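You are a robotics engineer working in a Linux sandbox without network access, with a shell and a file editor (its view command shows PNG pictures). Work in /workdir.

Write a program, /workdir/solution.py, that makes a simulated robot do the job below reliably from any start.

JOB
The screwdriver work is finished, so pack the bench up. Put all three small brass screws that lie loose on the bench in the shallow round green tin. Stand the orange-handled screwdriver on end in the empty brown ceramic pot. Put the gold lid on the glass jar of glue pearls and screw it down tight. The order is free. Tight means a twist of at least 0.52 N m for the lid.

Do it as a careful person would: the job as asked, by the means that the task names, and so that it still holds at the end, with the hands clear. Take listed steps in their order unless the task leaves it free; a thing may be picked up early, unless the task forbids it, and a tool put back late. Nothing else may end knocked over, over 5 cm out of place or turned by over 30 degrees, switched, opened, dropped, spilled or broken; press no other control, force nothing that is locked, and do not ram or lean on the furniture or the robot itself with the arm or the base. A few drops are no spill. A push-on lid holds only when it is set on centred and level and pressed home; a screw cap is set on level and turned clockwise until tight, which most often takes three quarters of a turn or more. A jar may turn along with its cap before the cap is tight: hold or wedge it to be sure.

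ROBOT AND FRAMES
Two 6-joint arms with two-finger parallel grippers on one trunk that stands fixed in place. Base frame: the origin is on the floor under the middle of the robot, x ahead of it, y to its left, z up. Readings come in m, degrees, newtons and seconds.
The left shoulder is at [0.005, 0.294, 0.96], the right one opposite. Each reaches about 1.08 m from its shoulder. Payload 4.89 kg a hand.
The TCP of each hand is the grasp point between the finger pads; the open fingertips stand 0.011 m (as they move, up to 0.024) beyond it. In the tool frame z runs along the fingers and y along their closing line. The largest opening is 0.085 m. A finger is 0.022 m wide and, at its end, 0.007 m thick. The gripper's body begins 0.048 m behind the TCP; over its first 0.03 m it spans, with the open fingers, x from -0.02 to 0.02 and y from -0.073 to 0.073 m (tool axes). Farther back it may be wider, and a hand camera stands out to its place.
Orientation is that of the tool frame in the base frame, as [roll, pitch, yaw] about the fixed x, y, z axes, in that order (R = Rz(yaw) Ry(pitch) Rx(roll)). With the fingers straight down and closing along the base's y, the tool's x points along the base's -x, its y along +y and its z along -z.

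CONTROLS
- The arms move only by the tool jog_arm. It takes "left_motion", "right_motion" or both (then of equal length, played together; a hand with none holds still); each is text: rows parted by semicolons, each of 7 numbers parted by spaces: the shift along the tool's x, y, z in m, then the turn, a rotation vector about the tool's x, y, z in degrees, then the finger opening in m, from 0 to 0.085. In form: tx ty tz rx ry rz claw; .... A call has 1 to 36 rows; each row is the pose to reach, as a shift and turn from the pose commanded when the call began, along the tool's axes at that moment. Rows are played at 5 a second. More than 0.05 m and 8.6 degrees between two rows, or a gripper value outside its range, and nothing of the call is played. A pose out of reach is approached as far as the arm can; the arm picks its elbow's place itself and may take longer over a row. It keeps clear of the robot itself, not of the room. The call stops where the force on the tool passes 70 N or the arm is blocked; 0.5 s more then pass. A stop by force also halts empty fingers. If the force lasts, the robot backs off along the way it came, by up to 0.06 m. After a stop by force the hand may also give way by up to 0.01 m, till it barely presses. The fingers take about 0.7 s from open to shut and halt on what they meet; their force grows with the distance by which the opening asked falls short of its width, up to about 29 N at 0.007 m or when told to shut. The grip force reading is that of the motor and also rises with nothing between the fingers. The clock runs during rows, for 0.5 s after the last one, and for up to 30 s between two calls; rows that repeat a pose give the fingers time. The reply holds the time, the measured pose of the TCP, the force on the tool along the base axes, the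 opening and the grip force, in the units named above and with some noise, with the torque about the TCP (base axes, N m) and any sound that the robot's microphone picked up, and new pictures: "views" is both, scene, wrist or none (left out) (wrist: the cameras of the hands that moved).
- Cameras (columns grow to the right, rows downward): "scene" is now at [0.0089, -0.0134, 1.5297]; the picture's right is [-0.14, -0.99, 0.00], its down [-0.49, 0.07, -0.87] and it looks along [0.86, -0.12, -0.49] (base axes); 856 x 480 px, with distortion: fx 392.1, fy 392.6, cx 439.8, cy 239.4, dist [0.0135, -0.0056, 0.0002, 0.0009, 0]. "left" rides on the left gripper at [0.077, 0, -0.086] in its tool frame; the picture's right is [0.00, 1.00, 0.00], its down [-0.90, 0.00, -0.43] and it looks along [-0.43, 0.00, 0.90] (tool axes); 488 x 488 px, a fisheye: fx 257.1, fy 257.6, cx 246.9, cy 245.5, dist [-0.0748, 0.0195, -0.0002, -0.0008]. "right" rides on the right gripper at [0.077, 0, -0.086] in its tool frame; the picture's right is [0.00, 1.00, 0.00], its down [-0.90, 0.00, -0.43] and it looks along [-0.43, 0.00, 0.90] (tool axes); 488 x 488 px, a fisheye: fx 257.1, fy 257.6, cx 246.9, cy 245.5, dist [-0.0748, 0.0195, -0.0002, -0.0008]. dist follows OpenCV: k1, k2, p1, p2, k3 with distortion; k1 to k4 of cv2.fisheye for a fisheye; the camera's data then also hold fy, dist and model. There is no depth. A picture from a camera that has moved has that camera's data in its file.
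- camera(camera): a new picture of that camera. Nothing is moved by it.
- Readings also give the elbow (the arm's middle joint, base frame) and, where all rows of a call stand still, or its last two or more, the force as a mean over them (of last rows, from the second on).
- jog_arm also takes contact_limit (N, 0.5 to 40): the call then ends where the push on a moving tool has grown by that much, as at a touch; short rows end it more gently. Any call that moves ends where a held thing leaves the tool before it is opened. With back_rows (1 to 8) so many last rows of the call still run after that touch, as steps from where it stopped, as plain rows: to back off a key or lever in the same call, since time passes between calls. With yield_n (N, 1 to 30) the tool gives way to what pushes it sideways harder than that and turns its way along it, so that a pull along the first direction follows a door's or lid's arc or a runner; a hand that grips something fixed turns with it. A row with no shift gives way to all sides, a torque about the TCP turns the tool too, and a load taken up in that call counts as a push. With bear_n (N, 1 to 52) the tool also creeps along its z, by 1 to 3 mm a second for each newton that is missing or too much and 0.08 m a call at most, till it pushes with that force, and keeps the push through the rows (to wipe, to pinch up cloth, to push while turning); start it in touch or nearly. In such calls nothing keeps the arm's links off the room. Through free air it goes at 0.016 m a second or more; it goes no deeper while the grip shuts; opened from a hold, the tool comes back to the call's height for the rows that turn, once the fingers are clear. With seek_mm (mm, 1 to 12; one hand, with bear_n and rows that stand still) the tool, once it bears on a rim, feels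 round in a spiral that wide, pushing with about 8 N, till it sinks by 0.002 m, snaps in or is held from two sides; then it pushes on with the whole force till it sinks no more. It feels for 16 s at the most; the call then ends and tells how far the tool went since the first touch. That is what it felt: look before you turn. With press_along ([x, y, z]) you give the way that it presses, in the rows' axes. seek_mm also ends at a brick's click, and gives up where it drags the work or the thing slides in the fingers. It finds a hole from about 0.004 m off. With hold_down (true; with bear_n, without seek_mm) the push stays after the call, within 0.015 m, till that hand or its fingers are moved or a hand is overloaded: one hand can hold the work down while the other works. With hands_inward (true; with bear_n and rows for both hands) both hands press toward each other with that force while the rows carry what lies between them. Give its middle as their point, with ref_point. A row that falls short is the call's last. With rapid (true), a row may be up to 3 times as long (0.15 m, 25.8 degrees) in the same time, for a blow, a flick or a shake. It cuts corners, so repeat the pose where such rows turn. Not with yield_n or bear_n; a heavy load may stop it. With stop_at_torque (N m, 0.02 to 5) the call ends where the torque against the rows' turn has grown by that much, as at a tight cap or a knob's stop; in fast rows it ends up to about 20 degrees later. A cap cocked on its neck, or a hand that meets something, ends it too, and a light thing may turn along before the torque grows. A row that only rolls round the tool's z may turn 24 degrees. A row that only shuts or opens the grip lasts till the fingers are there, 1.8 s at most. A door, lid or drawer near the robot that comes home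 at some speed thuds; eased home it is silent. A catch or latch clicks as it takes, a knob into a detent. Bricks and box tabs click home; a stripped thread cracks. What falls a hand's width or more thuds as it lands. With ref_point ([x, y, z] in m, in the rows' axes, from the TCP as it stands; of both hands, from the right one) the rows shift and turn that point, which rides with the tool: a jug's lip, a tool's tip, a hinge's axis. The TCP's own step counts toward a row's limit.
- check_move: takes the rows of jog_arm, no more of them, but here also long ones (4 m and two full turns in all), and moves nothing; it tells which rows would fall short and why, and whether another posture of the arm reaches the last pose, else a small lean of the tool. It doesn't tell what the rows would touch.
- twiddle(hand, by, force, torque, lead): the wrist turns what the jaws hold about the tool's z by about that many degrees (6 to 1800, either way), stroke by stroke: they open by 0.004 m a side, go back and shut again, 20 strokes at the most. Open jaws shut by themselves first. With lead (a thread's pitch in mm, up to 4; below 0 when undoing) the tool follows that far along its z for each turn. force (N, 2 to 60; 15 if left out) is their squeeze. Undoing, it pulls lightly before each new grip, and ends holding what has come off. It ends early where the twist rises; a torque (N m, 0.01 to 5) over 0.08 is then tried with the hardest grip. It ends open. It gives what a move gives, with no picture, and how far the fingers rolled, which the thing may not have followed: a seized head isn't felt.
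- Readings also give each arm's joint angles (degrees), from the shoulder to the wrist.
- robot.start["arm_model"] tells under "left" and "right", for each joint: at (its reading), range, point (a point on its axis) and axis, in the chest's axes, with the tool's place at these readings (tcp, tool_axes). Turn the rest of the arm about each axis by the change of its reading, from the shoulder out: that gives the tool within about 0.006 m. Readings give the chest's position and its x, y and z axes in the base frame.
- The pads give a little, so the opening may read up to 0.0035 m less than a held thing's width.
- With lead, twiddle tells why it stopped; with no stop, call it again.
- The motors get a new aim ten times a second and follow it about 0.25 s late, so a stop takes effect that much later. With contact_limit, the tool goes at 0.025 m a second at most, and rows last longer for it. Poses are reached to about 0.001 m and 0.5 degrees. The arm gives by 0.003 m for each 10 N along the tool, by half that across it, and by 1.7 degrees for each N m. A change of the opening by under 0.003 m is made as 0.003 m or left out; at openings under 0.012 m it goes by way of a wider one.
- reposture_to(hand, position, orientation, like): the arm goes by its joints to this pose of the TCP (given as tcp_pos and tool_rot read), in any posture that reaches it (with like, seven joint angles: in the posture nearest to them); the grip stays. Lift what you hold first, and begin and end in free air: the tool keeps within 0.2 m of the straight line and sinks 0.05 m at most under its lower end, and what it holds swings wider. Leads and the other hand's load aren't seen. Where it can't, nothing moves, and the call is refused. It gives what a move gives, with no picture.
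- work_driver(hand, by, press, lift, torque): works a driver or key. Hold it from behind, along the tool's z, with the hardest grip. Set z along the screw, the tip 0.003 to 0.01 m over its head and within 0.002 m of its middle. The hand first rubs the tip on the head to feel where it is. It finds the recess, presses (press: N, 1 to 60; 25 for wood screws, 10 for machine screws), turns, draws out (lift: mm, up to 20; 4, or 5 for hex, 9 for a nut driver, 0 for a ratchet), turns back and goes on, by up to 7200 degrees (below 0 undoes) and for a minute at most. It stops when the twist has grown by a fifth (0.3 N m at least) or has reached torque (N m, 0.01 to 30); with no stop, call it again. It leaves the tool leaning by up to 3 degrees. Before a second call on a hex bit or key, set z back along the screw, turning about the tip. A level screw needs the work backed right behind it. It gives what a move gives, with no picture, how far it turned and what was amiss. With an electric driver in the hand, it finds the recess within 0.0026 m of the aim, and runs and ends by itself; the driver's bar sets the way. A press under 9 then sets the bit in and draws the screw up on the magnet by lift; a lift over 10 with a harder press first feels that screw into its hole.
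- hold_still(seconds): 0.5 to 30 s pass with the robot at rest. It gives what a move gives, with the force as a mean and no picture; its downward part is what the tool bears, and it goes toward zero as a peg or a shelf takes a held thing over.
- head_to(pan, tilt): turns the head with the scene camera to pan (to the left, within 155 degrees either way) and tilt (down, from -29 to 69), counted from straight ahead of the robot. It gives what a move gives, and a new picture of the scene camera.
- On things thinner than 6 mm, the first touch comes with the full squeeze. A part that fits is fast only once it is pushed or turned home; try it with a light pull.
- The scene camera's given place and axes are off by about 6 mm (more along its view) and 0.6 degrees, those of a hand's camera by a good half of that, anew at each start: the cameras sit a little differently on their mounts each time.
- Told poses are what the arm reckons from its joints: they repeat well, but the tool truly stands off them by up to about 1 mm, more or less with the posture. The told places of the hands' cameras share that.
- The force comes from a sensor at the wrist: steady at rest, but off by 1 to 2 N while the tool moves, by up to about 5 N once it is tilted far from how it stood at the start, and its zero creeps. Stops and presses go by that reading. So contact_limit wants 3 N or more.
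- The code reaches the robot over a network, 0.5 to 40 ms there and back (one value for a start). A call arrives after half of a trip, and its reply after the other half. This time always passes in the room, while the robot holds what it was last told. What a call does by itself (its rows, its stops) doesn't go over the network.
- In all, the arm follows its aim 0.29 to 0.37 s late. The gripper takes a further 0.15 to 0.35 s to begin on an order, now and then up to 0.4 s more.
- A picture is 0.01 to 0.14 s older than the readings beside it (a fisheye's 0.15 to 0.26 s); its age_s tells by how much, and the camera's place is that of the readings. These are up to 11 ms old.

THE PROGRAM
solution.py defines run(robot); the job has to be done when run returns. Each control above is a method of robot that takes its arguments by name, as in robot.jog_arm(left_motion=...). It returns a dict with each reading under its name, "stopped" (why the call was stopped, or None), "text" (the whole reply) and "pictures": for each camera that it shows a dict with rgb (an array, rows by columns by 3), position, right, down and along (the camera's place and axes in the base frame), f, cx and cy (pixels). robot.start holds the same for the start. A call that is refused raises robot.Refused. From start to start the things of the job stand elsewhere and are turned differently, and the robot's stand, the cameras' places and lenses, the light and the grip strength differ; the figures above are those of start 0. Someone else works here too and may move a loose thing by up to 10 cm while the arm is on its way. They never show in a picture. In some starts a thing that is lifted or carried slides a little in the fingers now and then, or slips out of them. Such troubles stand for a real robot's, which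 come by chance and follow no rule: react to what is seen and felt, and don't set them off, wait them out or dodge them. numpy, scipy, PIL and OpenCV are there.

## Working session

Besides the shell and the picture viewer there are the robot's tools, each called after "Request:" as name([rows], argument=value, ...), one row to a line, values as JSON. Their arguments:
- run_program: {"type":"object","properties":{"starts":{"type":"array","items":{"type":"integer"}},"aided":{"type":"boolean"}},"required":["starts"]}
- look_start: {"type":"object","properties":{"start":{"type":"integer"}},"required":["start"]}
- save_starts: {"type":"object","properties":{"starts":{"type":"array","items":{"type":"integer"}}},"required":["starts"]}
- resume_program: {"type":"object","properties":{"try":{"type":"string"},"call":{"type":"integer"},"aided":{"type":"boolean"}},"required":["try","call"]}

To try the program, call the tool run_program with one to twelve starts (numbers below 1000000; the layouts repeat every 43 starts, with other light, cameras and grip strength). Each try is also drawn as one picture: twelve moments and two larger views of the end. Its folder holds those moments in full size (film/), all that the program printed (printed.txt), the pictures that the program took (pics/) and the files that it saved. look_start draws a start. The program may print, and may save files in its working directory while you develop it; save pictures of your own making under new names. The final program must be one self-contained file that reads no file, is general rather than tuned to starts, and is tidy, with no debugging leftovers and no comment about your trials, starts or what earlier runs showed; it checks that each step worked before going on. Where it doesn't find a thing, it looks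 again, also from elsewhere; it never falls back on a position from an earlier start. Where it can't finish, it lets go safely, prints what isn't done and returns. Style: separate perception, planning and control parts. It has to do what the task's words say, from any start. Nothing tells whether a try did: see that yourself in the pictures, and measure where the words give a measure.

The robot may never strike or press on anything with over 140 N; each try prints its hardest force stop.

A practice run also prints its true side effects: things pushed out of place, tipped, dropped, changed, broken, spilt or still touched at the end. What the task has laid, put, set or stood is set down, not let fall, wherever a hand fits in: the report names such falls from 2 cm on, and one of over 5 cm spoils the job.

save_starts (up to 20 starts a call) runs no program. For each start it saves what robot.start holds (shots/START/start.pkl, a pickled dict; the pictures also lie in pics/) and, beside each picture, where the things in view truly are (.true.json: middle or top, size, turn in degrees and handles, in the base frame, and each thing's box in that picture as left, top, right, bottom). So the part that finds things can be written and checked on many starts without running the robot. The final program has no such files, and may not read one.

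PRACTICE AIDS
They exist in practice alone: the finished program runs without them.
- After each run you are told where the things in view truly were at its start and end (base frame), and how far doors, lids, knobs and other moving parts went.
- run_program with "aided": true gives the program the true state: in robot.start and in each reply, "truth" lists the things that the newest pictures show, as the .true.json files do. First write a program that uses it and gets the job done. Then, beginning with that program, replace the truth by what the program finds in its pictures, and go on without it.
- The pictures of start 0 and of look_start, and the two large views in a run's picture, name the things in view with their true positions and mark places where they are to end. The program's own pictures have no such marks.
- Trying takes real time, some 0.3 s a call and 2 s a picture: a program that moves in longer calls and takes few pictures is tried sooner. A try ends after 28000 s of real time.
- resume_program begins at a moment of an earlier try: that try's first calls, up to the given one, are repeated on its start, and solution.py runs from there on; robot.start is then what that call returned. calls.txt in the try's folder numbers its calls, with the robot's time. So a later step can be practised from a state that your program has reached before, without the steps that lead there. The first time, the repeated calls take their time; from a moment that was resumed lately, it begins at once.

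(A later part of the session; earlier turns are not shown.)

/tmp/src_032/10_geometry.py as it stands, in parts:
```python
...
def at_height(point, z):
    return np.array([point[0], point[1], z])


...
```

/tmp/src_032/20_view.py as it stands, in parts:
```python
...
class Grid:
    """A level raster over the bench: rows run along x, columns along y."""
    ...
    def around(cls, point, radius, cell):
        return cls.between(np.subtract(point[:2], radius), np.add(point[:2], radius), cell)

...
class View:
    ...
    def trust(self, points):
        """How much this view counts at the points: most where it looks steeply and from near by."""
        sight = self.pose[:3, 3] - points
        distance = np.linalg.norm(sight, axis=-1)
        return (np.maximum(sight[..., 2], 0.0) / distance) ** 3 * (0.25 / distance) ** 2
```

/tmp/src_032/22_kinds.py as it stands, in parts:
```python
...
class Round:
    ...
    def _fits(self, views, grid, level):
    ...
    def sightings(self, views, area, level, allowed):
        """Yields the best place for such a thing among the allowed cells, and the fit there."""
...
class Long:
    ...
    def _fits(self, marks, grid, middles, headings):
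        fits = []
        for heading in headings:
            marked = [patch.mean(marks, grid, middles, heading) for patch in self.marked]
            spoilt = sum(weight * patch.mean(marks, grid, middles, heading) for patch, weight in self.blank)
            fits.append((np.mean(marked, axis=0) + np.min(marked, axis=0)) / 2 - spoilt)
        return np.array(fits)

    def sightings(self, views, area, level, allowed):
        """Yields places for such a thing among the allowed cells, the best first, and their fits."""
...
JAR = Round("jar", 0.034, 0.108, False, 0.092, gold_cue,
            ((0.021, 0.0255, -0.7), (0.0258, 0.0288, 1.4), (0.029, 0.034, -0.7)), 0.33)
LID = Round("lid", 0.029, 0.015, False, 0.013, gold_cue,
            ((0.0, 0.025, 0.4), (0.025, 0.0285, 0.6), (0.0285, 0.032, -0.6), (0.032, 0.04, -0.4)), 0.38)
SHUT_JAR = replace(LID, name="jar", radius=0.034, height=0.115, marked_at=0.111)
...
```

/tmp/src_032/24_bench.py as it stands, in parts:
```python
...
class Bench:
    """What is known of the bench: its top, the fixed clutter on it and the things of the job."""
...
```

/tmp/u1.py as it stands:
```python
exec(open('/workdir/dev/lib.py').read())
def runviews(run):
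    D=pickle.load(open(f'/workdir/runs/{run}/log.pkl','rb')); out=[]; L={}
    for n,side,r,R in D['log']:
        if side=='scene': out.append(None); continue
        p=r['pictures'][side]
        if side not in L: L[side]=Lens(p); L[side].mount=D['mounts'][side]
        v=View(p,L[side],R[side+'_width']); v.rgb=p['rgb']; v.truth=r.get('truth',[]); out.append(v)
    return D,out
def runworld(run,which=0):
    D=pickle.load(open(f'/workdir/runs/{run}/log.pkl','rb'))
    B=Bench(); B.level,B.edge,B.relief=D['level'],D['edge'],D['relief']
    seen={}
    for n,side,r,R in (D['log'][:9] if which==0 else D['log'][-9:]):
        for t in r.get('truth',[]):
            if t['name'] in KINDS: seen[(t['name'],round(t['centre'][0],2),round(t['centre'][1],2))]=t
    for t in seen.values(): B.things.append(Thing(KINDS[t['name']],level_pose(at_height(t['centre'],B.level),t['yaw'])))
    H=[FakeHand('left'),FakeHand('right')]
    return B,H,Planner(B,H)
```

```bash
cd /workdir && cat src/40_planner.py src/50_control.py
```

```text
class Planner:
    """Chooses poses and ways that the arms can reach and that keep clear of everything known."""

    VOXEL = 0.004

    def __init__(self, bench, hands):
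        self.bench, self.hands = bench, hands
        self.relief, self.field = None, None
        self.shunned = []

    def _clutter_distance(self, points):
        if self.relief is not self.bench.relief:
            self.relief = self.bench.relief
            skip = round(self.VOXEL / Bench.AREA.cell)
            free = self.relief[::skip, ::skip, None] <= np.arange(0.0, 0.16, self.VOXEL)
            free[-1, 0, 0] = False
            self.field = (ndimage.distance_transform_edt(free) - 0.5) * self.VOXEL
        index = (points - [*Bench.AREA.corner, self.bench.level]) / self.VOXEL
        return ndimage.map_coordinates(self.field, np.moveaxis(index, -1, 0), order=1, mode="nearest")

    @staticmethod
    def body(hand, joints, opening, load=None):
        """Balls that cover the arm, hand and load, and which of them may come down to the bench."""
        tips = np.vstack([finger_balls(opening)] + ([load.balls()] if load else []))
        tool = np.vstack([tips, hand_balls(opening)])
        links, link_radii = hand.arm.link_balls(joints)
        centres = np.concatenate([transform(hand.arm.poses(joints), tool[:, :3]), links], axis=-2)
        radii = np.concatenate([tool[:, 3], link_radii])
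        return centres, radii, np.arange(len(radii)) < len(tips)

    def room(self, hand, joints, opening, load=None, but=(), other_body=None):
        """The least gap between the arm in each of these postures and anything but the things `but`.

        The other arm counts as it stands now, unless its body is given.
        """
        centres, radii, may_touch = self.body(hand, joints, opening, load)
        gaps = np.minimum.reduce([centres[..., 2] - self.bench.level + 0.016 * may_touch,
                                  self._clutter_distance(centres),
                                  self.bench.clearance(centres, (*but, load and load.thing))]) - radii
        if other_body is None:
            other = next(each for each in self.hands if each is not hand)
            other_body = self.body(other, other.joints, other.width, other.load)
        low, high = centres.min(axis=(0, 1)) - 0.12, centres.max(axis=(0, 1)) + 0.12
        for centre, radius in zip(*other_body[:2]):
            if np.all((low < centre) & (centre < high)):
                gaps = np.minimum(gaps, np.linalg.norm(centres - centre, axis=-1) - radii - radius)
        return np.minimum(gaps.min(axis=-1), hand.arm.own_room(joints, opening))

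    def strain(self, hand, stages, opening, wrist=1, margin=0.014, overlap=0.004, **surroundings):
        """The cost of passing through the stages, for each of many ways; infinite where it can't be done.

        The models are drawn large, so a little overlap (in all, or in each stage) is costly but allowed.
        """
        joints = hand.arm.solve(np.stack(stages, axis=1), wrist)
        slack = hand.arm.slack(joints).min(axis=1)
        usable = (slack > 0) & (np.abs(np.diff(joints, axis=1)).max(axis=(1, 2), initial=0) < 90)
        costs = np.full(len(slack), np.inf)
        if usable.any():
            room = self.room(hand, joints[usable].reshape(-1, 6), opening, **surroundings).reshape(-1, len(stages))
            least = room.min(axis=1)
            tightness = (np.maximum(margin - least, 0) / 0.007) ** 2 + (np.minimum(least + 0.003, 0) / 0.002) ** 2
            costs[usable] = np.where(np.all(room + overlap > 0, axis=1), tightness, np.inf)
        return costs + (np.maximum(12 - slack, 0) / 12) ** 2

    @staticmethod
    def _travel(hand, poses):
        return np.nan_to_num(np.abs(hand.arm.solve(poses) - hand.joints).max(axis=-1)) / 250

    def shun(self, grasp, penalty):
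        """Makes grasps like this one dearer from now on."""
        self.shunned.append((grasp.pose, penalty))

    def _snag_costs(self, thing, poses, opening, width):
        """What it costs that the closing fingers may catch hold of something else."""
        pads = np.vstack([finger_balls(each) for each in np.linspace(opening, width, 5)])
        centres = transform(poses, pads[:, :3])
        gaps = np.minimum(self._clutter_distance(centres), self.bench.clearance(centres, (thing,))) - pads[:, 3]
        return (np.minimum(gaps.min(axis=1), 0) / 0.0015) ** 2

    def _grasp_costs(self, hand, thing, grasps):
        costs = grasps.cost + self._travel(hand, backed(grasps.pose, HOVER))
        by_feel = dict(margin=0.01, overlap=np.array([0.012, 0.012, 0.0])) if thing.kind is SCREW else {}
        for opening in np.unique(grasps.opening):
            poses = grasps.pose[grasps.opening == opening]
            stages = [poses, backed(poses, HOVER / 2), backed(poses, HOVER)]
            costs[grasps.opening == opening] += (self.strain(hand, stages, opening, but=(thing,), **by_feel)
                                                 + self._snag_costs(thing, poses, opening, grasps.width[0]))
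        for pose, penalty in self.shunned:
            costs += penalty * (np.linalg.norm((grasps.pose - pose) * [1, 1, 1, 10], axis=(1, 2)) < 0.35)
        return costs

    def _release_costs(self, hand, load, goals):
        poses = goals.frames @ np.linalg.inv(load.local)
        in_tin = goals.target is not None and goals.target.kind is TIN
        near = dict(but=(load.thing,) if in_tin else (load.thing, goals.target), margin=0.006 if in_tin else 0.014)
        lowering = [shifted(poses, 0.004 * UP), shifted(poses, goals.rise * UP)]
        leaving = [backed(poses, HOVER / 3), backed(poses, HOVER)]
        return poses, goals.costs + np.maximum(self.strain(hand, lowering, load.release_opening, load=load, **near),
                                               self.strain(hand, leaving, load.release_opening, **near))

    def transfer(self, thing, goals):
        """The best hand and grasp for taking the thing to one of the goals, or None."""
        grasps, best, least = grasps_for(thing), None, np.inf
        batches = np.array_split(np.argsort(grasps.cost), math.ceil(len(grasps.cost) / 500))
        for batch, hand in itertools.product((grasps[numbers] for numbers in batches), self.hands):
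            if batch.cost[0] >= least:
                break
            costs, workable = self._grasp_costs(hand, thing, batch), 0
            for number in np.argsort(costs):
                if costs[number] >= least or workable >= 15:
                    break
                cost = costs[number] + self._release_costs(hand, batch[number].load(thing), goals)[1].min()
                workable += cost < np.inf
                if cost < least:
                    best, least = (hand, replace(batch[number], cost=cost)), cost
        return best

    def release(self, hand, goals):
        """The pose in which the hand best lets go of its load."""
        poses, costs = self._release_costs(hand, hand.load, goals)
        if not np.isfinite(costs).any():
            raise Trouble(f"there is no way to set the {hand.load.thing.kind.name} down there")
        return poses[np.argmin(costs + self._travel(hand, poses))]

    def peek(self, hand, hover):
        """A pose beside the hover from which the hand's camera sees past the load."""
        shifts = np.array([0.0, 0.02, 0.035, 0.05])
        poses = shifted(hover, -shifts[:, None] * at_height(hover[:3, 0], 0.0))
        return poses[np.argmin(self.strain(hand, [poses], hand.width, margin=0.008, load=hand.load) - 40 * shifts)]

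    def nudge(self, screw):
        """The best hand for tipping a standing screw over with shut fingers, and its poses before and after."""
        headings = np.arange(0.0, 360.0, 20.0)
        push = direction(headings + 90.0)
        over = make_pose(screw.place + (fingertip(SHUT) + 0.014) * UP, tool_axes(headings))
        before, after = shifted(over, -0.022 * push), shifted(over, 0.005 * push)
        costs = self.bench.pitfalls(screw.place + 0.04 * push, 0.05, screw) + np.array(
            [self.strain(hand, [backed(before, HOVER), before, after], SHUT) for hand in self.hands])
        if not np.isfinite(costs).any():
            raise Trouble("no hand can tip the standing screw over")
        side, number = np.unravel_index(np.argmin(costs), costs.shape)
        return self.hands[side], before[number], after[number]

    def vantage(self, hand, point, height, heading=None):
        """The cost and pose of the best look down on a point from this height."""
        headings, lean, pull = combinations_of(
            np.arange(0.0, 360.0, 10.0), (0.0, -12.0, -24.0), np.arange(0.0, 0.26, 0.02))
        eyes = at_height(point, self.bench.level + height) - pull[:, None] * direction(
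            heading_of(point - hand.arm.base))
        axes = tool_axes(headings, lean)
        poses = pose_holding(eyes, axes, CAMERA_PLACE)
        sight = np.einsum("nji,nj->ni", axes, at_height(point, self.bench.level) - eyes)
        toward_fingers = np.degrees(np.arctan2(-sight[:, 0], sight[:, 2]))
        detour = self._travel(hand, poses) if heading is None else np.abs(wrap(headings - heading)) / 25
        costs = self.strain(hand, [poses, shifted(poses, -0.02 * UP)], OPEN) + detour + pull / 0.04 - lean / 20
        costs += np.maximum(np.abs(toward_fingers - 3) - 15, 0) / 4
        return costs.min(), poses[np.argmin(costs)]

    def capping(self, jar, but=()):
        """The best way to hold the jar where it stands and turn its lid, or None."""
        headings = np.arange(0.0, 360.0, 10.0)
        caps = make_pose(jar.place + (LID_SEAT + LID_GRIP - 0.004) * UP, tool_axes(headings))
        holds = backed(make_pose(jar.place + JAR_HOLD * UP, tool_axes(headings, -80.0)), 0.005)
        but, options = (jar, *but), []
        for holder, turner in itertools.permutations(self.hands):
            hold_costs = self.strain(holder, [holds, backed(holds, HOLD_HOVER / 2), backed(holds, HOLD_HOVER)], OPEN,
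                                     wrist=-1, but=but, other_body=self.body(turner, PARKED, OPEN))
            for hold, hold_cost in zip(holds[np.isfinite(hold_costs)], hold_costs[np.isfinite(hold_costs)]):
                holding = self.body(holder, holder.arm.solve(hold, -1), 2 * JAR.radius)
                cap_costs = self.strain(turner, [caps, backed(caps, HOVER)], REGRIP_OPENING,
                                        but=but, other_body=holding)
                for steps, price in ((9, 0.0), (6, 0.7)):
                    worst = np.max([np.roll(cap_costs, step) for step in range(steps + 1)], axis=0)
                    options.append(Capping(holder, hold, turner, headings[np.argmin(worst)], 10.0 * steps,
                                           hold_cost + worst.min() + price))
        return min((option for option in options if option.cost < np.inf), key=lambda option: option.cost,
                   default=None)

    def free_places(self, thing, margin):
        """Places in reach of both arms with a margin of bare bench around them, the nearest first."""
        grid = Grid.between((self.bench.edge + 0.07, -0.15), (max(0.8, self.bench.edge + 0.11), 0.3), 0.03)
        places = grid.points(self.bench.level).reshape(-1, 3)
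        probes = places + 0.01 * UP
        clear = np.minimum(self.bench.clearance(probes, (thing,)), self._clutter_distance(probes)) > margin
        return sorted(places[clear], key=lambda place: apart(place, thing.place))

    def halfway(self, thing, goals):
        """Goals on the bare bench, with room around them, from which a hand can take the thing on to its goals."""
        spots = bench_goals(self.free_places(thing, 0.04), np.arange(0.0, 360.0, 45.0))
        balls = thing.kind.balls()
        centres = transform(spots.frames, balls[:, :3])
        gaps = np.minimum.reduce([self.bench.clearance(centres, (thing,)), self._clutter_distance(centres),
                                  centres[..., 0] - self.bench.edge]) - balls[:, 3]
        costs = (4.0 * ramp(-gaps.min(axis=1), -0.06, -0.02) + np.abs(spots.frames[:, 1, 3]) / 0.3
                 + np.linalg.norm(spots.frames[:, :3, 3] - thing.place, axis=1) / 0.3)
        best, actual = np.argsort(costs)[:16], thing.frame
        for number in best:
            thing.frame = spots.frames[number]
            onward = self.transfer(thing, goals)
            costs[number] += onward[1].cost if onward else np.inf
        thing.frame = actual
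        return Goals(spots.frames[best], costs[best], CARRY_HEIGHT, CARRY_HEIGHT)

    def work_place(self, jar, but=()):
        """Where the jar should stand to be screwed shut: where it is if that will do, else nearby."""
        best, least = None, np.inf
        for place in [jar.place] + self.free_places(jar, JAR.radius + 0.025):
            distance = apart(place, jar.place)
            price = 1.5 + distance / 0.1 if distance else 0.0
            if price >= least:
                break
            capping = self.capping(Thing(jar.kind, level_pose(place, 0.0)), (jar, *but))
            if capping and price + capping.cost < least and (not distance or self.transfer(jar, bench_goals([place]))):
                best, least = place, price + capping.cost
        if best is None:
            raise Trouble("there is no place where both hands can work on the jar")
        return best

    def turning_place(self, hand, pot):
        """A pose near the pot with open bench around it, to which the hand can skim as it is."""
        here = hand.pose
        places = Grid.around(pot.place, 0.2, 0.025).points(here[2, 3]).reshape(-1, 3)
        costs = self.bench.pitfalls(places, 0.2, hand.load.thing) + 5 * np.linalg.norm(places - pot.place, axis=1)
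        costs += 1.5 * ramp(-self._clutter_distance(places), -0.1, -0.03)
        best, least = here, 10.0
        for number, swing in itertools.product(np.argsort(costs), (0.0, 30.0, -30.0, 60.0, -60.0)):
            if costs[number] >= least:
                break
            pose = make_pose(places[number], turn(UP, swing) @ here[:3, :3])
            way = shifted(straight(here, pose, 0.04, 20.0), 0.025 * UP)[:, None]
            cost = costs[number] + abs(swing) / 150 + self.strain(hand, [pose[None]], hand.width, load=hand.load)[0]
            if cost < least and self.strain(hand, way, hand.width, overlap=-0.004, load=hand.load)[0] < np.inf:
                best, least = pose, cost
        return best

    def route(self, hand, goal, but=()):
        """Poses from where the hand stands to the goal, by the best way that keeps clear."""
        start, opening = hand.pose, max(hand.opening, hand.width)
        ends = np.array([hand.joints, hand.arm.solve(goal, hand.wrist)])
        if not np.isfinite(ends).all():
            raise Trouble(f"a pose is out of the {hand.side} arm's reach")
        start_room, goal_room = self.room(hand, ends, opening, hand.load, but)

        def rooms(poses):
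            """The room in each pose (none if it is out of reach), and how much is wanted there."""
            joints, room = hand.arm.solve(poses, hand.wrist), np.full(poses.shape[:-2], -1.0)
            usable = hand.arm.slack(joints) > min(0.0, *hand.arm.slack(ends)) - 1.0
            if usable.any():
                room[usable] = self.room(hand, joints[usable], opening, hand.load, but)
            from_start, from_goal = (np.linalg.norm((poses - end)[..., :3, 3], axis=-1) for end in (start, goal))
            return room, np.minimum(0.02, np.minimum(start_room + 0.12 * from_start, goal_room + 0.12 * from_goal))

        best, least = None, np.inf
        for cost, poses in self._ways(hand, start, goal, ends, rooms):
            if cost >= least:
                break
            steady = np.abs(np.diff(np.vstack([ends[0], hand.arm.solve(poses, hand.wrist)]), axis=0)).max() < 30
            if steady:
                room, wanted = rooms(poses)
                cost += 40 * max((wanted - room).max() - 0.003, 0.0)
                if cost < least and room.min() > min(0.004, start_room - 0.002, goal_room - 0.002):
                    best, least = poses, cost
        if best is None:
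            raise Trouble(f"there is no clear way for the {hand.side} arm")
        return best

    @staticmethod
    def _skim(poses, rooms):
        """The places of the poses, each raised just as far as it and its neighbours need to keep clear."""
        lifts = np.arange(0.0, 0.2, 0.0125)
        room, wanted = rooms(shifted(poses[:, None], lifts[:, None] * UP))
        needed = lifts[np.argmax(room > wanted - 0.001, axis=1)]
        return poses[:, :3, 3] + ndimage.maximum_filter1d(needed, 3)[:, None] * UP

    def _risk(self, load, track):
        middles = (track[1:] + track[:-1]) / 2
        harm = self.bench.pitfalls(middles, np.maximum(middles[:, 2] - load.taken_at[2, 3], 0.0), load.thing)
        return harm @ np.linalg.norm(np.diff(track, axis=0), axis=1)

    def _ways(self, hand, start, goal, ends, rooms):
        """Yields costs and ways to the goal, the cheapest first: up and back, across in a bow, and down again.

        Empty hands go high. Loads keep low and off places where a slip would lose them.
        """
        (here, there), options = (start[:3, 3], goal[:3, 3]), []
        lowest, far = min(here[2], there[2]), apart(here, there) > 0.06
        wished = max(lowest, self.bench.level + TRAVEL_HEIGHT * (far and not hand.load))
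        floors = {wished, *(lowest + lift for lift in (0.0, 0.02, 0.045, 0.08, 0.12, 0.17, 0.24))}
        bows = (0.0, 0.05, -0.05, 0.1, -0.1, 0.16, -0.16) if far else (0.0,)
        share = np.linspace(0.0, 1.0, 25)
        aside = np.sin(np.pi * share)[:, None] * direction(heading_of(there - here) + 90.0)
        turning = hand.arm.poses(np.linspace(*ends, len(share)))
        for floor, pull, bow in itertools.product(floors, (0.0, 0.05, 0.11, 0.2), bows):
            first, second = (at_height(end, max(end[2], floor)) - pull * (apart(end, hand.arm.base) > 0.6)
                             * direction(heading_of(end - hand.arm.base)) for end in (here, there))
            track = np.linspace(first, second, len(share)) + bow * aside
            if hand.load and floor == lowest and not pull:
                track = self._skim(make_pose(track, turning[:, :3, :3]), rooms)
            cost = self._risk(hand.load, np.vstack([here, track, there])) if hand.load else abs(floor - wished)
            options.append((cost + 0.4 * pull + 0.2 * abs(bow), track))
        step, swing = (0.02, 5.0) if hand.load else (0.035, 7.0)
        rows_to_turn = [pose_gap(a, b)[1] / swing + 1e-6 for a, b in zip(turning, turning[1:])]
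        for cost, track in sorted(options, key=lambda option: option[0]):
            rows = np.cumsum([0.0, *np.maximum(np.linalg.norm(np.diff(track, axis=0), axis=1) / step, rows_to_turn)])
            shares = np.interp(np.linspace(0.0, rows[-1], 1 + math.ceil(rows[-1])), rows, share)
            across = make_pose(np.column_stack([np.interp(shares, share, values) for values in track.T]),
                               hand.arm.poses(ends[0] + shares[:, None] * (ends[1] - ends[0]))[:, :3, :3])
            across[0, :3, :3], across[-1, :3, :3] = start[:3, :3], goal[:3, :3]
            rise, descent = straight(start, across[0], step), straight(across[-1], goal, step)
            yield cost, np.concatenate([rise, across[1:], descent])


# ======================================================================================
# Control
# ======================================================================================

ROWS_PER_CALL = 36
EMPTY = 0.002
TOUCH = 4.0
THREAD_PITCH = 3.5
SNUG_TWIST = 0.2
TIGHT_TWIST = 0.72
ENOUGH_TWIST = 0.6


class Rig:
    """The robot and its latest readings."""

    def __init__(self, robot):
        self.robot = robot
        self.readings = dict(robot.start)

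    def call(self, control, **arguments):
        try:
            reply = getattr(self.robot, control)(**arguments)
        except self.robot.Refused as refusal:
            raise Trouble(f"{control} was refused: {refusal}") from refusal
        self.readings.update(reply)
        return reply


class Hand:
    """Moves one arm and its gripper, and reads its sensors."""

    def __init__(self, rig, side):
        self.rig, self.side = rig, side
        self.arm = Arm(rig.robot.start, side)
        self.lens = Lens(rig.robot.start["pictures"][side])
        self.opening, self.load = OPEN, None
        self.slips = []  # the places where a screw left the fingers

    def _reading(self, name):
        return self.rig.readings[f"{self.side}_{name}"]

    @property
    def pose(self):
        axes = Rotation.from_euler("xyz", self._reading("tool_rot"), degrees=True).as_matrix()
        return make_pose(self._reading("tcp_pos"), axes)

    @property
    def joints(self):
        return np.array(self._reading("joint angles"))[TURNING_JOINTS]

    @property
    def wrist(self):
        return 1 if self.joints[4] > 0 else -1

    @property
    def width(self):
        return self._reading("width")

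    @property
    def holding(self):
        """Whether something keeps the fingers from closing as far as they were told."""
        return self.width > self.opening + EMPTY

    @property
    def force(self):
        return np.array(self._reading("contact_force"))

    @property
    def twist(self):
        """The torque on the tool about the vertical."""
        return self._reading("torque")[2]

    def look(self):
        return View(self.rig.call("camera", camera=self.side)["pictures"][self.side], self.lens, self.width)

    def _jog(self, poses, **options):
        local = np.linalg.inv(self.pose) @ poses
        rows = np.column_stack([local[:, :3, 3],
                                Rotation.from_matrix(local[:, :3, :3]).as_rotvec(degrees=True),
                                np.full(len(poses), self.opening)])
        text = ";".join(" ".join(f"{value:.5f}" for value in row) for row in rows)
        stopped = self.rig.call("jog_arm", **{f"{self.side}_motion": text}, **options)["stopped"] or ""
        if self.load:
            kind = self.load.thing.kind
            slid = kind is not SCREW and self.width < self.load.width - 0.003
            if "left the tool" in stopped or slid or not self.holding:
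                self.slips += [self.pose[:3, 3]] * (kind is SCREW)
                self.let_go(lower_first=self.holding)
                raise Trouble(f"the {kind.name} slipped in the fingers")
        if stopped and "asked" not in stopped:
            raise Trouble(f"the {self.side} arm was stopped: {stopped}")
        return bool(stopped)

    def follow(self, poses, **options):
        """Plays the poses and comes to rest; True if a touch or twist that was asked for ended it."""
        poses = np.concatenate([poses, poses[-1:]])
        for part in np.array_split(poses, math.ceil(len(poses) / ROWS_PER_CALL)):
            if self._jog(part, **options):
                return True
        length, angle = pose_gap(self.pose, poses[-1])
        if length > 0.015 or angle > 5.0:
            raise Trouble(f"the {self.side} arm fell short by {length:.3f} m, {angle:.0f} degrees")
        return False

    def move(self, pose, step=0.015):
        self.follow(straight(self.pose, pose, step))

    def settle(self, pose):
        """Takes out what a long move has left over."""
        for _ in range(2):
            length, angle = pose_gap(self.pose, pose)
            if length > 0.0012 or angle > 0.8:
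                self.move(pose)

    def feel(self, pose):
        """Goes straight toward the pose, slowly at the end; True if it touched something on the way."""
        poses = straight(self.pose, pose, 0.0015)
        early, late = poses[:-12], poses[-12:]
        return self.follow(np.concatenate([early[2::3], late]), contact_limit=TOUCH)

    def press(self, force):
        """Keeps pushing along the fingers until the hand is moved again."""
        self._jog(np.array([self.pose] * 8), bear_n=force, hold_down=True)

    def sense(self):
        """The force and the torque on the tool, as means over a few readings at rest."""
        readings = []
        for _ in range(4):
            self.rig.call("hold_still", seconds=0.5)
            readings.append([self.force, self._reading("torque")])
        return np.mean(readings, axis=0)

    def set_opening(self, opening):
        self.opening = opening
        self._jog(np.array([self.pose] * 3))

    def grip(self, width, name):
        """Shuts the fingers on something that should have this width."""
        self.set_opening(SHUT)
        if abs(self.width - width) > 0.005:
            raise Trouble(f"the fingers shut to {self.width:.4f} m, which is not the {name}")

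    def pinch(self):
        """Shuts the fingers by steps, so that a screw swings round between them or is held gently by its ends."""
        before = self.force
        for opening in (*np.arange(self.opening - 0.006, 0.012, -0.006), SHUT):
            self.set_opening(opening)
            if apart(self.force, before) > TOUCH:
                raise Trouble("a finger catches on something beside the screw")
            if self.holding and (opening == SHUT or self._reading("grip_force") > 8.0):
                return
        raise Trouble("the fingers shut without the screw")

    def let_go(self, lower_first=False):
        """Opens just enough to free the load, if need be after lowering it to a touch, and draws back."""
        load, self.load = self.load, None
        if lower_first:
            self.feel(shifted(self.pose, -0.2 * UP))
        self.set_opening(load.release_opening)
        self.move(backed(self.pose, HOVER), 0.008)

    def reposture(self, joints):
        pose = self.arm.poses(joints)
        like = np.zeros(7)
        like[TURNING_JOINTS] = joints
        angles = Rotation.from_matrix(pose[:3, :3]).as_euler("xyz", degrees=True)
        self.rig.call("reposture_to", hand=self.side, position=pose[:3, 3].tolist(),
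                      orientation=angles.tolist(), like=like.tolist())
        if np.abs(self.joints - joints).max() > 10.0:
            raise Trouble(f"the {self.side} arm did not take up its posture")

    def spin(self, sweep):
        """Turns clockwise under a light push; True if a rising twist ended it."""
        poses = np.array([rolled(self.pose, angle) for angle in np.arange(3.0, sweep + 1.0, 3.0)])
        return self._jog(poses, bear_n=5.0, stop_at_torque=SNUG_TWIST)

    def unscrew(self, most):
        """Undoes the cap in the fingers; True if it has come off and is held."""
        reply = self.rig.call("twiddle", hand=self.side, by=-most, force=40, torque=1.2, lead=-THREAD_PITCH)
        return "come off" in (reply["stopped"] or "")

    def wrench(self, sweep, step=2.0):
        """Turns clockwise in small steps until it is tight or the twist grows no more; returns the twist."""
        zero, twists = self.twist, [0.0]
        while len(twists) * step <= sweep and twists[-1] < TIGHT_TWIST:
            self._jog(np.array([rolled(self.pose, step)] * 3))
            twists.append(self.twist - zero)
            if len(twists) > 6 and max(twists[-5:]) < max(twists[:-5]) + 0.02:
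                break
        return max(twists)
```

```bash
cd /workdir && ls runs/035_start50 runs/035_start50/film | head -40; cat dev/pics.py; cat dev/fault.py; grep -n "" runs/035_start50/printed.txt | cut -c1-220 | sed -n 1,200p | grep -v "jog" | head -120
```

```text
runs/035_start50:
calls.txt
film
film.png
log.pkl
pics
printed.txt
solution.py
trace.txt

runs/035_start50/film:
00_0s.png
01_31s.png
02_94s.png
03_121s.png
04_153s.png
05_190s.png
06_255s.png
07_319s.png
08_417s.png
09_539s.png
10_708s.png
11_879s.png
import sys,pickle,cv2,numpy as np
run=sys.argv[1]; cols=int(sys.argv[2]); L=pickle.load(open(f'/workdir/runs/{run}/log.pkl','rb'))['log']; ims=[]
for a in sys.argv[3:]:
    k,*crop=a.split(':'); n,side,r,_=L[int(k)]; im=r['pictures'][side]['rgb'][...,::-1].copy()
    if crop:
        x,y,h=map(int,crop[0].split(',')); im=cv2.resize(im[max(y-h,0):y+h,max(x-h,0):x+h],(488,488),interpolation=cv2.INTER_CUBIC)
    cv2.putText(im,k,(5,20),0,0.6,(0,255,255),2); ims.append(im)
while len(ims)%cols: ims.append(ims[0]*0)
cv2.imwrite('/workdir/dev/v.png',np.vstack([np.hstack(ims[i:i+cols]) for i in range(0,len(ims),cols)]))

# ---- experiment: self-made faults, to exercise the recoveries
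_FAULTS = {(0.898, -0.501): ['takeoff'], (0.744, -0.464): ['shifted'], (0.764, -0.442): ['seat', 'jarlower'],
           (0.792, -0.357): ['dropdriver', 'stand'], (0.828, -0.293): ['hold', 'missed'], (0.872, -0.534): ['droplid', 'loose']}
_armed = []
def _fire(name):
    if name in _armed:
        _armed.remove(name); print('FAULT', name, 'at call', _N[0]); _say('!! FAULT', name, name); return True
_screw_down = Worker.screw_down
def _sd(self, *a):
    global LEAST_TURN, ENOUGH_TWIST
    LEAST_TURN = 400.0 if _fire('takeoff') else 150.0
    ENOUGH_TWIST = 0.6
    if _fire('loose'):
        w = Hand.wrench; Hand.wrench = lambda *a: 0.1
        try: return _screw_down(self, *a)
        finally: Hand.wrench = w
    return _screw_down(self, *a)
Worker.screw_down = _sd
_butt = butt_shows; _nb = [0]
def butt_shows(*a):
    r = _butt(*a)
    if r and _fire('shifted'): return False
    if not r and _fire('missed'): return True
    return r
_seat = Worker.seat_lid
def _sl(hand, pose):
    if _fire('seat'):
        hand.move(shifted(pose, 0.015 * UP)); raise Trouble('forced')
    _seat(hand, pose)
Worker.seat_lid = staticmethod(_sl)
_lower = Worker.lower
def _lw(hand, *a):
    if hand.load.thing.kind is SHUT_JAR and _fire('jarlower'): raise Trouble('forced')
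    _lower(hand, *a)
Worker.lower = staticmethod(_lw)
_take = Worker.take_hold
def _th(self, *a):
    _take(self, *a)
    if _fire('hold'): raise Trouble('forced')
Worker.take_hold = _th
_go = Worker.go
def _g(self, hand, pose, but=()):
    k = hand.load and hand.load.thing.kind
    if (k is DRIVER and _fire('dropdriver')) or (k is LID and _fire('droplid')):
        way = self.planner.route(hand, pose, but); hand.follow(way[:max(1, 2 * len(way) // 3)])
        hand.let_go(); raise Trouble('forced drop')
    if k is SCREW and _fire('stand'):
        # stand the screw on its head beside where it lay
        load = hand.load; s = load.thing
        frames = np.array([make_pose(s.place + 0.0145 * UP - turn(UP, h) @ turn(LEFT, 90.0) @ [0, 0, 0.004], turn(UP, h) @ turn(LEFT, 90.0)) for h in range(0, 360, 10)])
        poses = frames @ np.linalg.inv(load.local)
        c = self.planner.strain(hand, [shifted(poses, 0.01 * UP)], 0.02, but=(s,))
        print('stand costs', c.min())
    _go(self, hand, pose, but)
Worker.go = _g
_run = run
def run(robot):
    tin = [t['centre'] for t in robot.start['truth'] if t['name'] == 'green tin']
    for p, f in _FAULTS.items():
        if tin and apart(tin[0], p) < 0.003: _armed.extend(x for x in f if x != 'stand')
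    print('armed', _armed)
    _run(robot)
1:armed ['takeoff']
2:FAULT takeoff at call 130
3:Trouble: there is no way to set the lid down there.
4:Trouble: the fingers shut to 0.0000 m, which is not the jar.
5:calls 297 time 878.7 cpu 169
```

```bash
cd /workdir && python3 dev/pics.py 035_start50 4 28 29 30 31 32 33 40 41 >/dev/null; grep -v "jog_arm\|hold_still" runs/035_start50/trace.txt | cut -c1-200 | sed -n 25,110p
```

```text
    24 camera right pic 10
    25 55s r jog 15  (0.6953 -0.1068 0.1838 h10 l0 r0) w0.0850 [0.7, 0.2, -0.1] g0 Tz -0.02 
    26 camera right pic 11
    27 60s r jog 21  (0.4154 -0.6156 0.3194 h0 l0 r0) w0.0850 [0.1, 0.9, -0.6] g0 Tz 0.01 
find_things cpu 10
  -> level 0.9347 edge 0.682
     tin (0.8975 -0.4984 h0) fit 0.77 err (-1 3) z0.010 yaw+4 tilt0
     pot (0.7805 -0.2346 h0) fit 0.96 err (1 1) z0.042 yaw-82 tilt0
     jar (0.8433 0.0551 h0) fit 0.82 err (-1 0) z0.054 yaw+6 tilt0
     lid (0.8183 0.2001 h0) fit 0.72 err (-2 0) z0.007 yaw+90 tilt0
     screwdriver (0.7595 0.0105 h-88) fit 0.51 err (-1 1) z0.015 yaw+2 tilt0
     screw (0.8095 -0.1085 h64) fit 0.72 err (1 3) z0.005 yaw-4 tilt0
     screw (0.7795 -0.3590 h176) fit 0.71 err (0 2) z0.005 yaw-1 tilt0
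     screw (0.8070 -0.4690 h60) fit 0.70 err (2 3) z0.005 yaw-2 tilt0
     screw (0.9655 -0.6435 h-89) fit 0.30 err (160 -172) z0.005 yaw-153 tilt0
pack_screws cpu 43
inspect tin cpu 43
    28 94s r jog 20  (0.8843 -0.4224 0.1140 h100 l0 r0) w0.0850 [0.5, 0.0, -0.4] g0 Tz 0.0 
    29 camera right pic 12
review cpu 44
relocate tin cpu 45
  -> tin (0.8987 -0.4987 h0) fit 0.87 err (1 2) z0.010 yaw+4 tilt0
  TIN count 0 area 0 pic 12
pick screw cpu 45
transfer screw cpu 45
  -> right (0.8134 -0.1004 0.0232 h64 l0 r0) o0.028 cost 0.2
    30 100s r jog 16  (0.8130 -0.1013 0.0835 h64 l0 r0) w0.0281 [0.6, 0.4, 0.2] g0 Tz -0.01 
    31 camera right pic 13
review cpu 46
relocate screw cpu 46
  -> screw (0.8095 -0.1080 h70) fit 0.95 err (1 3) z0.005 yaw+3 tilt0
transfer screw cpu 46
  -> right (0.8125 -0.0995 0.0232 h71 l0 r0) o0.028 cost 0.0
    32 102s r jog 4  (0.8126 -0.0993 0.0833 h71 l0 r0) w0.0281 [0.3, 0.3, -0.4] g0 Tz 0.01 
    33 108s r jog 23 c (0.8128 -0.0996 0.0230 h71 l0 r0) w0.0281 [0.0, 0.4, 1.0] g1 Tz 0.0 stopped in row 23 (right hand): the force on the tool changed by as much as was asked; the commanded pose now
    34 109s r jog 2  (0.8128 -0.0996 0.0230 h71 l0 r0) w0.0281 [0.1, 0.2, 0.3] g0 Tz 0.0 
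    35 110s r jog 3  (0.8127 -0.0996 0.0233 h71 l0 r0) w0.0218 [0.1, 0.5, 1.1] g0 Tz -0.04 
    36 112s r jog 3  (0.8127 -0.0996 0.0235 h71 l0 r0) w0.0160 [0.3, 0.1, 0.6] g0 Tz -0.01 
    37 114s r jog 3  (0.8124 -0.0995 0.0235 h71 l0 r0) w0.0105 [-0.8, 0.4, 2.7] g34 Tz -0.01 
    38 115s r jog 4  (0.8131 -0.0995 0.0395 h71 l0 r0) w0.0105 [0.5, 0.0, -0.6] g34 Tz -0.03 
place cpu 47
    39 121s r jog 26  (0.9252 -0.4888 0.0679 h20 l0 r0) w0.0105 [0.3, 0.8, -0.6] g34 Tz 0.0 
    40 camera right pic 14
  LOAD screw pic 14 true-expected in tool mm [ 3. -1. -2.] tilt 2
review cpu 48
relocate tin cpu 48
  -> tin (0.8995 -0.4987 h0) fit 0.90 err (1 2) z0.010 yaw+4 tilt0
    41 124s r jog 8  (0.8952 -0.5025 0.0677 h40 l0 r0) w0.0105 [0.4, 0.4, -0.3] g34 Tz -0.02 
    42 127s r jog 21 c (0.8950 -0.5026 0.0272 h40 l0 r0) w0.0105 [0.0, 0.4, 0.4] g34 Tz -0.02 stopped in row 13 (right hand): the force on the tool changed by as much as was asked; the commanded pose 
    43 129s r jog 3  (0.8950 -0.5026 0.0271 h40 l0 r0) w0.0215 [0.0, 0.4, -0.2] g0 Tz -0.01 
    44 131s r jog 9  (0.8946 -0.5025 0.0871 h40 l0 r0) w0.0215 [0.4, 0.0, -1.0] g0 Tz 0.0 
inspect tin cpu 48
    45 136s r jog 15  (0.8997 -0.4220 0.1137 h90 l0 r0) w0.0850 [0.2, 0.4, -0.3] g0 Tz 0.01 
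    46 camera right pic 15
review cpu 49
relocate tin cpu 49
  -> tin (0.8994 -0.4987 h0) fit 0.86 err (1 2) z0.010 yaw+4 tilt0
  TIN count 1 area 128 pic 15
pick screw cpu 49
transfer screw cpu 49
  -> right (0.7705 -0.3584 0.0232 h-4 l0 r0) o0.028 cost 0.6
    47 142s r jog 21  (0.7703 -0.3584 0.0831 h-4 l0 r0) w0.0277 [-0.2, 0.3, -0.2] g0 Tz 0.0 
    48 camera right pic 16
review cpu 50
relocate screw cpu 50
  -> screw (0.7790 -0.3595 h177) fit 0.89 err (-0 2) z0.005 yaw+1 tilt0
transfer screw cpu 51
  -> right (0.7700 -0.3592 0.0232 h-2 l0 r0) o0.028 cost 0.2
    49 144s r jog 4  (0.7699 -0.3595 0.0835 h-2 l0 r0) w0.0277 [0.4, 0.3, -0.6] g0 Tz -0.01 
    50 150s r jog 23 c (0.7702 -0.3594 0.0228 h-2 l0 r0) w0.0277 [0.4, 0.3, 0.9] g0 Tz 0.0 stopped in row 23 (right hand): the force on the tool changed by as much as was asked; the commanded pose now
    51 151s r jog 2  (0.7702 -0.3595 0.0228 h-2 l0 r0) w0.0277 [0.4, 0.0, 0.3] g0 Tz -0.01 
    52 152s r jog 3  (0.7702 -0.3596 0.0231 h-2 l0 r0) w0.0215 [0.0, -0.1, 1.1] g0 Tz -0.03 
    53 153s r jog 3  (0.7701 -0.3595 0.0233 h-2 l0 r0) w0.0152 [-0.5, 0.5, 2.6] g0 Tz 0.0 
    54 156s r jog 3  (0.7701 -0.3595 0.0233 h-2 l0 r0) w0.0105 [0.2, 0.3, 2.5] g34 Tz 0.0 
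    55 157s r jog 4  (0.7699 -0.3596 0.0398 h-2 l0 r0) w0.0105 [0.2, 0.5, -0.6] g34 Tz -0.01 
place cpu 51
    56 162s r jog 18  (0.9198 -0.4824 0.0670 h40 l0 r0) w0.0105 [0.0, 0.3, 0.0] g33 Tz -0.01 
    57 camera right pic 17
  LOAD screw pic 17 true-expected in tool mm [ 1. -1. -2.] tilt 23
review cpu 52
relocate tin cpu 52
  -> tin (0.8990 -0.4986 h0) fit 0.91 err (1 2) z0.010 yaw+4 tilt0
    58 164s r jog 8  (0.9023 -0.4934 0.0674 h60 l0 r0) w0.0105 [0.5, 0.2, -0.7] g34 Tz 0.0 
    59 168s r jog 21 c (0.9022 -0.4934 0.0274 h60 l0 r0) w0.0105 [0.0, 0.4, 1.0] g34 Tz 0.0 stopped in row 13 (right hand): the force on the tool changed by as much as was asked; the commanded pose no
    60 169s r jog 3  (0.9022 -0.4934 0.0273 h60 l0 r0) w0.0218 [0.1, 0.3, 0.2] g0 Tz 0.0 
    61 172s r jog 9  (0.9019 -0.4930 0.0870 h60 l0 r0) w0.0218 [0.2, 0.0, -1.1] g0 Tz -0.03 
```

```bash
cd /workdir && grep -v " jog \|hold_still\|cpu [0-9]*$" runs/035_start50/trace.txt | cut -c1-170 | sed -n '/FAULT/,$p' | head -70
```

```text
!! FAULT takeoff takeoff
    132 camera right pic 27
  -> jar (0.8200 -0.1450 h0) fit 0.62 err (4 2) z0.054 yaw+2 tilt0
    147 417s r twi 1 hbftl (0.8173 -0.1449 0.1276 h164 l0 r0) w0.0577 [-0.2, 0.1, -1.1] g34 Tz -0.03 fingers rolled: -410.0 strokes: 3 stopped: it has come off its thread
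!! screw_down the lid does not run in its thread 
    152 433s l rep 1 hpol (0.4169 0.6157 0.3200 h0 l0 r0) w0.0846 [0.8, -0.3, 0.5] g0 Tz -0.03 
!! place there is no way to set the lid down there 
!! seal_jar there is no way to set the lid down there 
    159 camera left pic 28
    161 camera left pic 29
    163 camera left pic 30
    165 camera left pic 31
    167 camera left pic 32
    169 camera left pic 33
    172 camera right pic 34
    174 camera right pic 35
    176 camera right pic 36
    178 camera right pic 37
    180 camera right pic 38
    182 camera right pic 39
  -> level 0.9347 edge 0.682
     tin (0.8982 -0.4979 h0) fit 0.78 err (0 3) z0.010 yaw+4 tilt0
     pot (0.7803 -0.2346 h0) fit 0.98 err (0 1) z0.042 yaw-82 tilt0
     jar (0.8929 -0.4643 h0) fit 0.33 err (77 -316) z0.054 yaw+1 tilt0
     screwdriver (0.7595 0.0105 h-88) fit 0.51 err (-1 1) z0.015 yaw+1 tilt0
    185 camera right pic 40
!! relocate the jar does not show where it was expected {'screw': [([0.908, -0.487, 0.944], 27), ([0.88, -0.496, 0.942], 98), ([0.888, -0.515, 0.944], 45)], 'tin': [([0.8
    187 camera right pic 41
  -> jar (0.8999 -0.4692 h0) fit 0.38 err (84 -321) z0.054 yaw+1 tilt0
  -> None
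  -> left (0.8082 -0.1468 0.0505 h140 l-80 r0) t0/90 cost 0.1
  -> right (0.8999 -0.4692 0.0847 h10 l6 r0) o0.085 cost 0.8
  -> right (0.8999 -0.4692 0.0847 h10 l6 r0) o0.085 cost 0.8
    190 camera right pic 42
!! relocate the jar does not show where it was expected {'screw': [([0.908, -0.487, 0.944], 27), ([0.88, -0.496, 0.942], 98), ([0.888, -0.515, 0.944], 45)], 'tin': [([0.8
    192 camera right pic 43
!! relocate the jar does not show where it was expected {'screw': [([0.908, -0.487, 0.944], 27), ([0.88, -0.496, 0.942], 98), ([0.888, -0.515, 0.944], 45)], 'tin': [([0.8
    194 camera right pic 44
  -> jar (0.9021 -0.4706 h0) fit 0.39 err (86 -323) z0.054 yaw+1 tilt0
  -> right (0.9021 -0.4706 0.0847 h120 l-6 r0) o0.085 cost 0.6
!! pick the fingers shut to 0.0000 m, which is not the jar 
!! seal_jar the fingers shut to 0.0000 m, which is not the jar 
    202 camera left pic 45
    204 camera left pic 46
    206 camera left pic 47
    208 camera left pic 48
    210 camera left pic 49
    212 camera left pic 50
    215 camera right pic 51
    217 camera right pic 52
    219 camera right pic 53
    221 camera right pic 54
    223 camera right pic 55
    225 camera right pic 56
  -> level 0.9347 edge 0.682
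     tin (0.8976 -0.4985 h0) fit 0.75 err (-0 2) z0.010 yaw+4 tilt0
     pot (0.7804 -0.2347 h0) fit 0.96 err (0 1) z0.042 yaw-82 tilt0
     jar (0.8168 -0.1485 h0) fit 0.57 err (1 -1) z0.054 yaw+1 tilt0
     screwdriver (0.7585 0.0110 h-89) fit 0.53 err (-2 1) z0.015 yaw+1 tilt0
     screw (0.8640 0.2555 h128) fit 0.21 err (-44 742) z0.009 yaw-109 tilt27
    228 camera right pic 57
  -> jar (0.8165 -0.1454 h0) fit 0.78 err (0 3) z0.054 yaw+1 tilt0
  -> left (0.8122 -0.1430 0.0505 h150 l-80 r0) t10/90 cost 0.0
  -> left (0.8122 -0.1430 0.0505 h150 l-80 r0) t10/90 cost 0.0
    230 683s l rep 1 hpol (0.5400 0.4519 0.3517 h-161 l-80 r-1) w0.0846 [-1.0, 0.1, -0.5] g0 Tz -0.15 
    233 camera right pic 58
  -> jar (0.8189 -0.1461 h0) fit 0.62 err (3 2) z0.054 yaw+1 tilt0
    238 camera right pic 59
  -> jar (0.8218 -0.1430 h0) fit 0.60 err (3 3) z0.054 yaw+0 tilt0
  -> 0.72
```

View /workdir/dev/v.png

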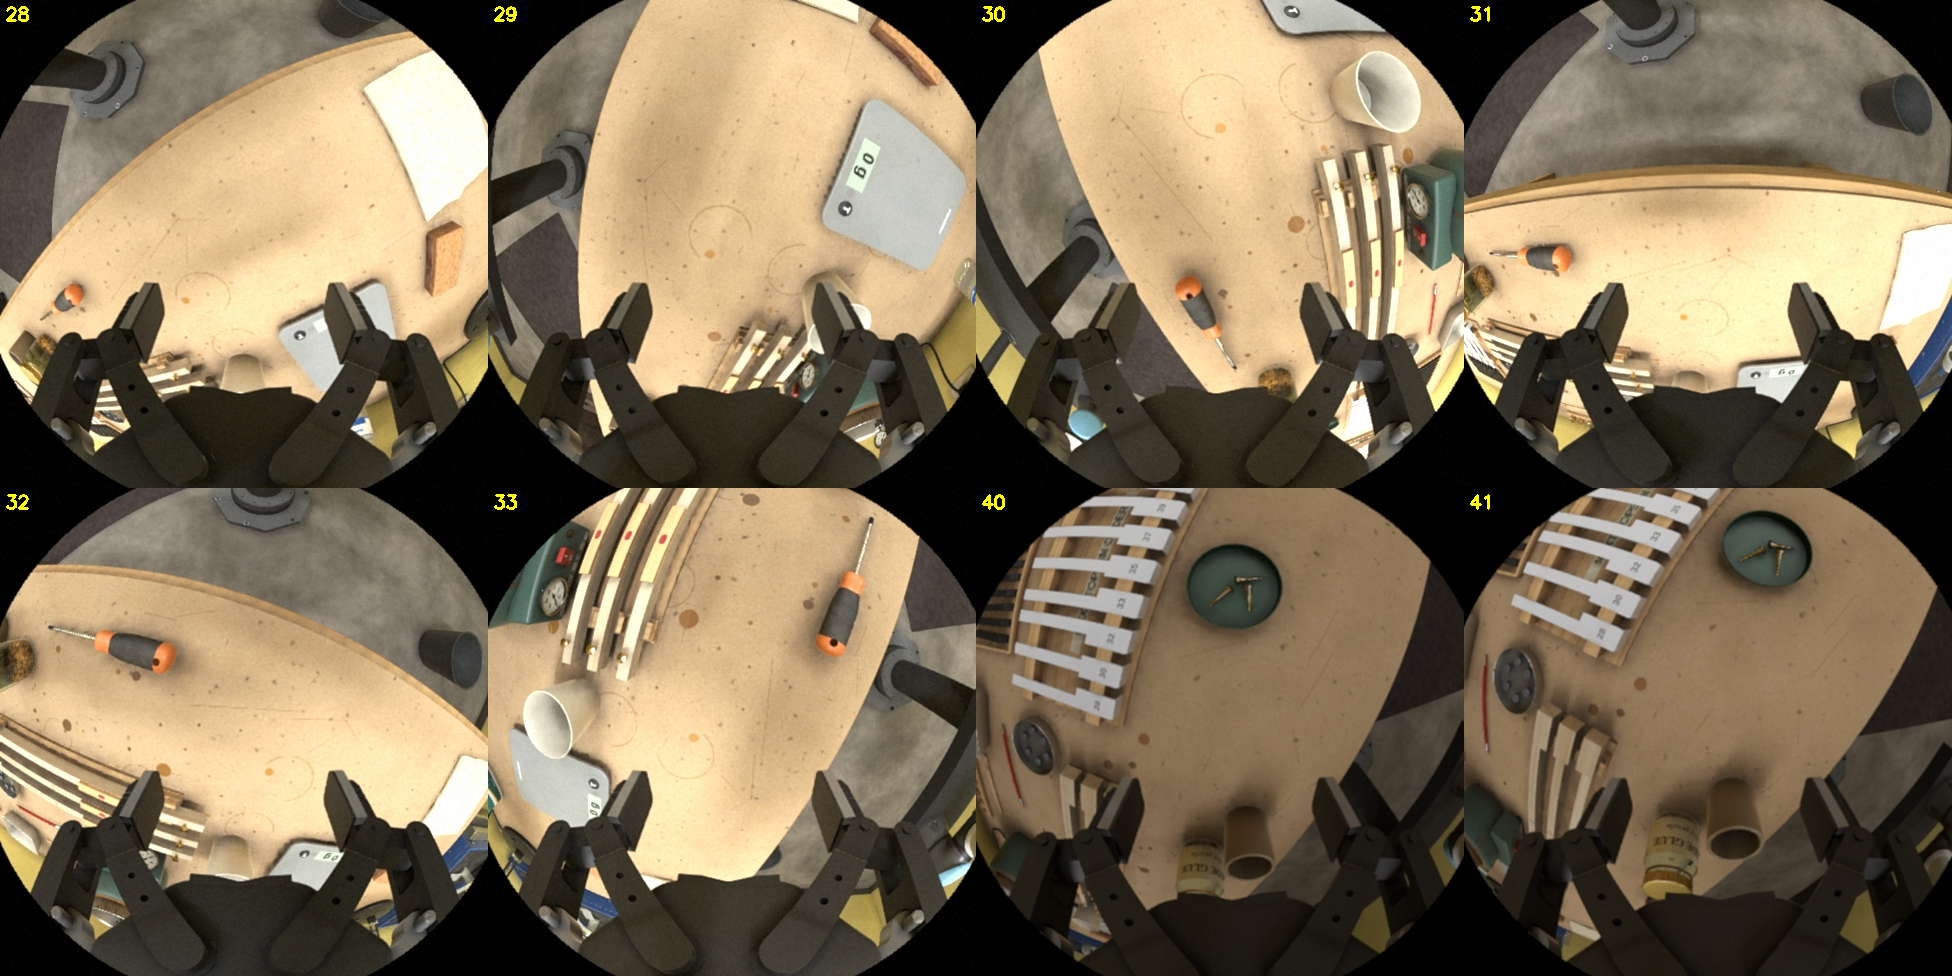

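```bash
cd /workdir && cat > /tmp/y1.py <<'E'
exec(open('/tmp/u1.py').read())
for run,a,b in (('035_start50',28,40),('035_start50',45,57),('035_start59',27,39)):
    D,V=runviews(run); B=Bench(); B.level=D['level']; B.edge=D['edge']
    vs=V[a:b]
    tr={t['name']:np.round(t['centre'],3) for v in vs for t in v.truth if t['name'] in('lid','jar of glue pearls')}
    print(run,tr)
    for k in (JAR,SHUT_JAR,LID):
        f,fit=next(k.sightings(vs,B.AREA,B.level,np.ones(B.AREA.shape,bool)))
        print('  ',k.name,k.height,np.round(f[:3,3],3),round(fit,2))
    p=tr['jar of glue pearls']
    for i,v in enumerate(vs):
        g=Grid.around(p,0.06,0.001); f=SHUT_JAR._fits([v],g,B.level)
        c=np.array(g.shape)//2
        print('   view',a+i,'fit',round(float(f[c[0]-5:c[0]+6,c[1]-5:c[1]+6].max()),2),'trust',round(float(v.trust(at_height(p,B.level+0.111))),2))
E
OMP_NUM_THREADS=1 python3 /tmp/y1.py; python3 dev/pics.py 035_start50 3 34 35 36 37 38 39
```

```text
035_start50 {'jar of glue pearls': array([ 0.816, -0.148,  0.989]), 'lid': array([ 0.816, -0.148,  1.042])}
   jar 0.108 [ 0.893 -0.464  0.935] 0.33
   jar 0.115 [0.746 0.561 0.935] 0.33
   lid 0.015 [0.959 0.147 0.935] 0.14
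   view 28 fit 0.08 trust 0.0
   view 29 fit 0.0 trust 0.0
   view 30 fit 0.0 trust 0.02
   view 31 fit 0.0 trust 0.01
   view 32 fit 0.0 trust 0.04
   view 33 fit 0.0 trust 0.09
   view 34 fit 0.0 trust 0.03
   view 35 fit 0.48 trust 0.13
   view 36 fit 0.62 trust 0.37
   view 37 fit 0.57 trust 1.69
   view 38 fit 0.25 trust 1.3
   view 39 fit 0.0 trust 0.27
035_start50 {'jar of glue pearls': array([ 0.816, -0.148,  0.989]), 'lid': array([ 0.816, -0.148,  1.042])}
   jar 0.108 [ 0.818 -0.151  0.935] 0.18
   jar 0.115 [ 0.817 -0.149  0.935] 0.57
   lid 0.015 [0.989 0.436 0.935] 0.18
   view 45 fit 0.04 trust 0.01
   view 46 fit 0.0 trust 0.01
   view 47 fit 0.0 trust 0.05
   view 48 fit 0.36 trust 0.02
   view 49 fit 0.65 trust 0.12
   view 50 fit 0.69 trust 0.35
   view 51 fit 0.0 trust 0.01
   view 52 fit 0.0 trust 0.03
   view 53 fit 0.0 trust 0.11
   view 54 fit 0.5 trust 0.57
   view 55 fit 0.61 trust 2.51
   view 56 fit 0.29 trust 0.39
035_start59 {'jar of glue pearls': array([ 0.765, -0.03 ,  0.989]), 'lid': array([ 0.765, -0.03 ,  1.042])}
   jar 0.108 [ 0.764 -0.032  0.935] 0.2
   jar 0.115 [ 0.765 -0.032  0.935] 0.37
   lid 0.015 [0.79  0.1   0.935] 0.14
   view 27 fit 0.15 trust 0.01
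   view 28 fit 0.0 trust 0.01
   view 29 fit 0.0 trust 0.06
   view 30 fit 0.36 trust 0.03
   view 31 fit 0.22 trust 0.21
   view 32 fit 0.65 trust 0.3
   view 33 fit 0.25 trust 0.01
   view 34 fit 0.0 trust 0.02
   view 35 fit 0.0 trust 0.11
   view 36 fit 0.0 trust 0.29
   view 37 fit 0.35 trust 2.08
   view 38 fit 0.48 trust 0.68
```

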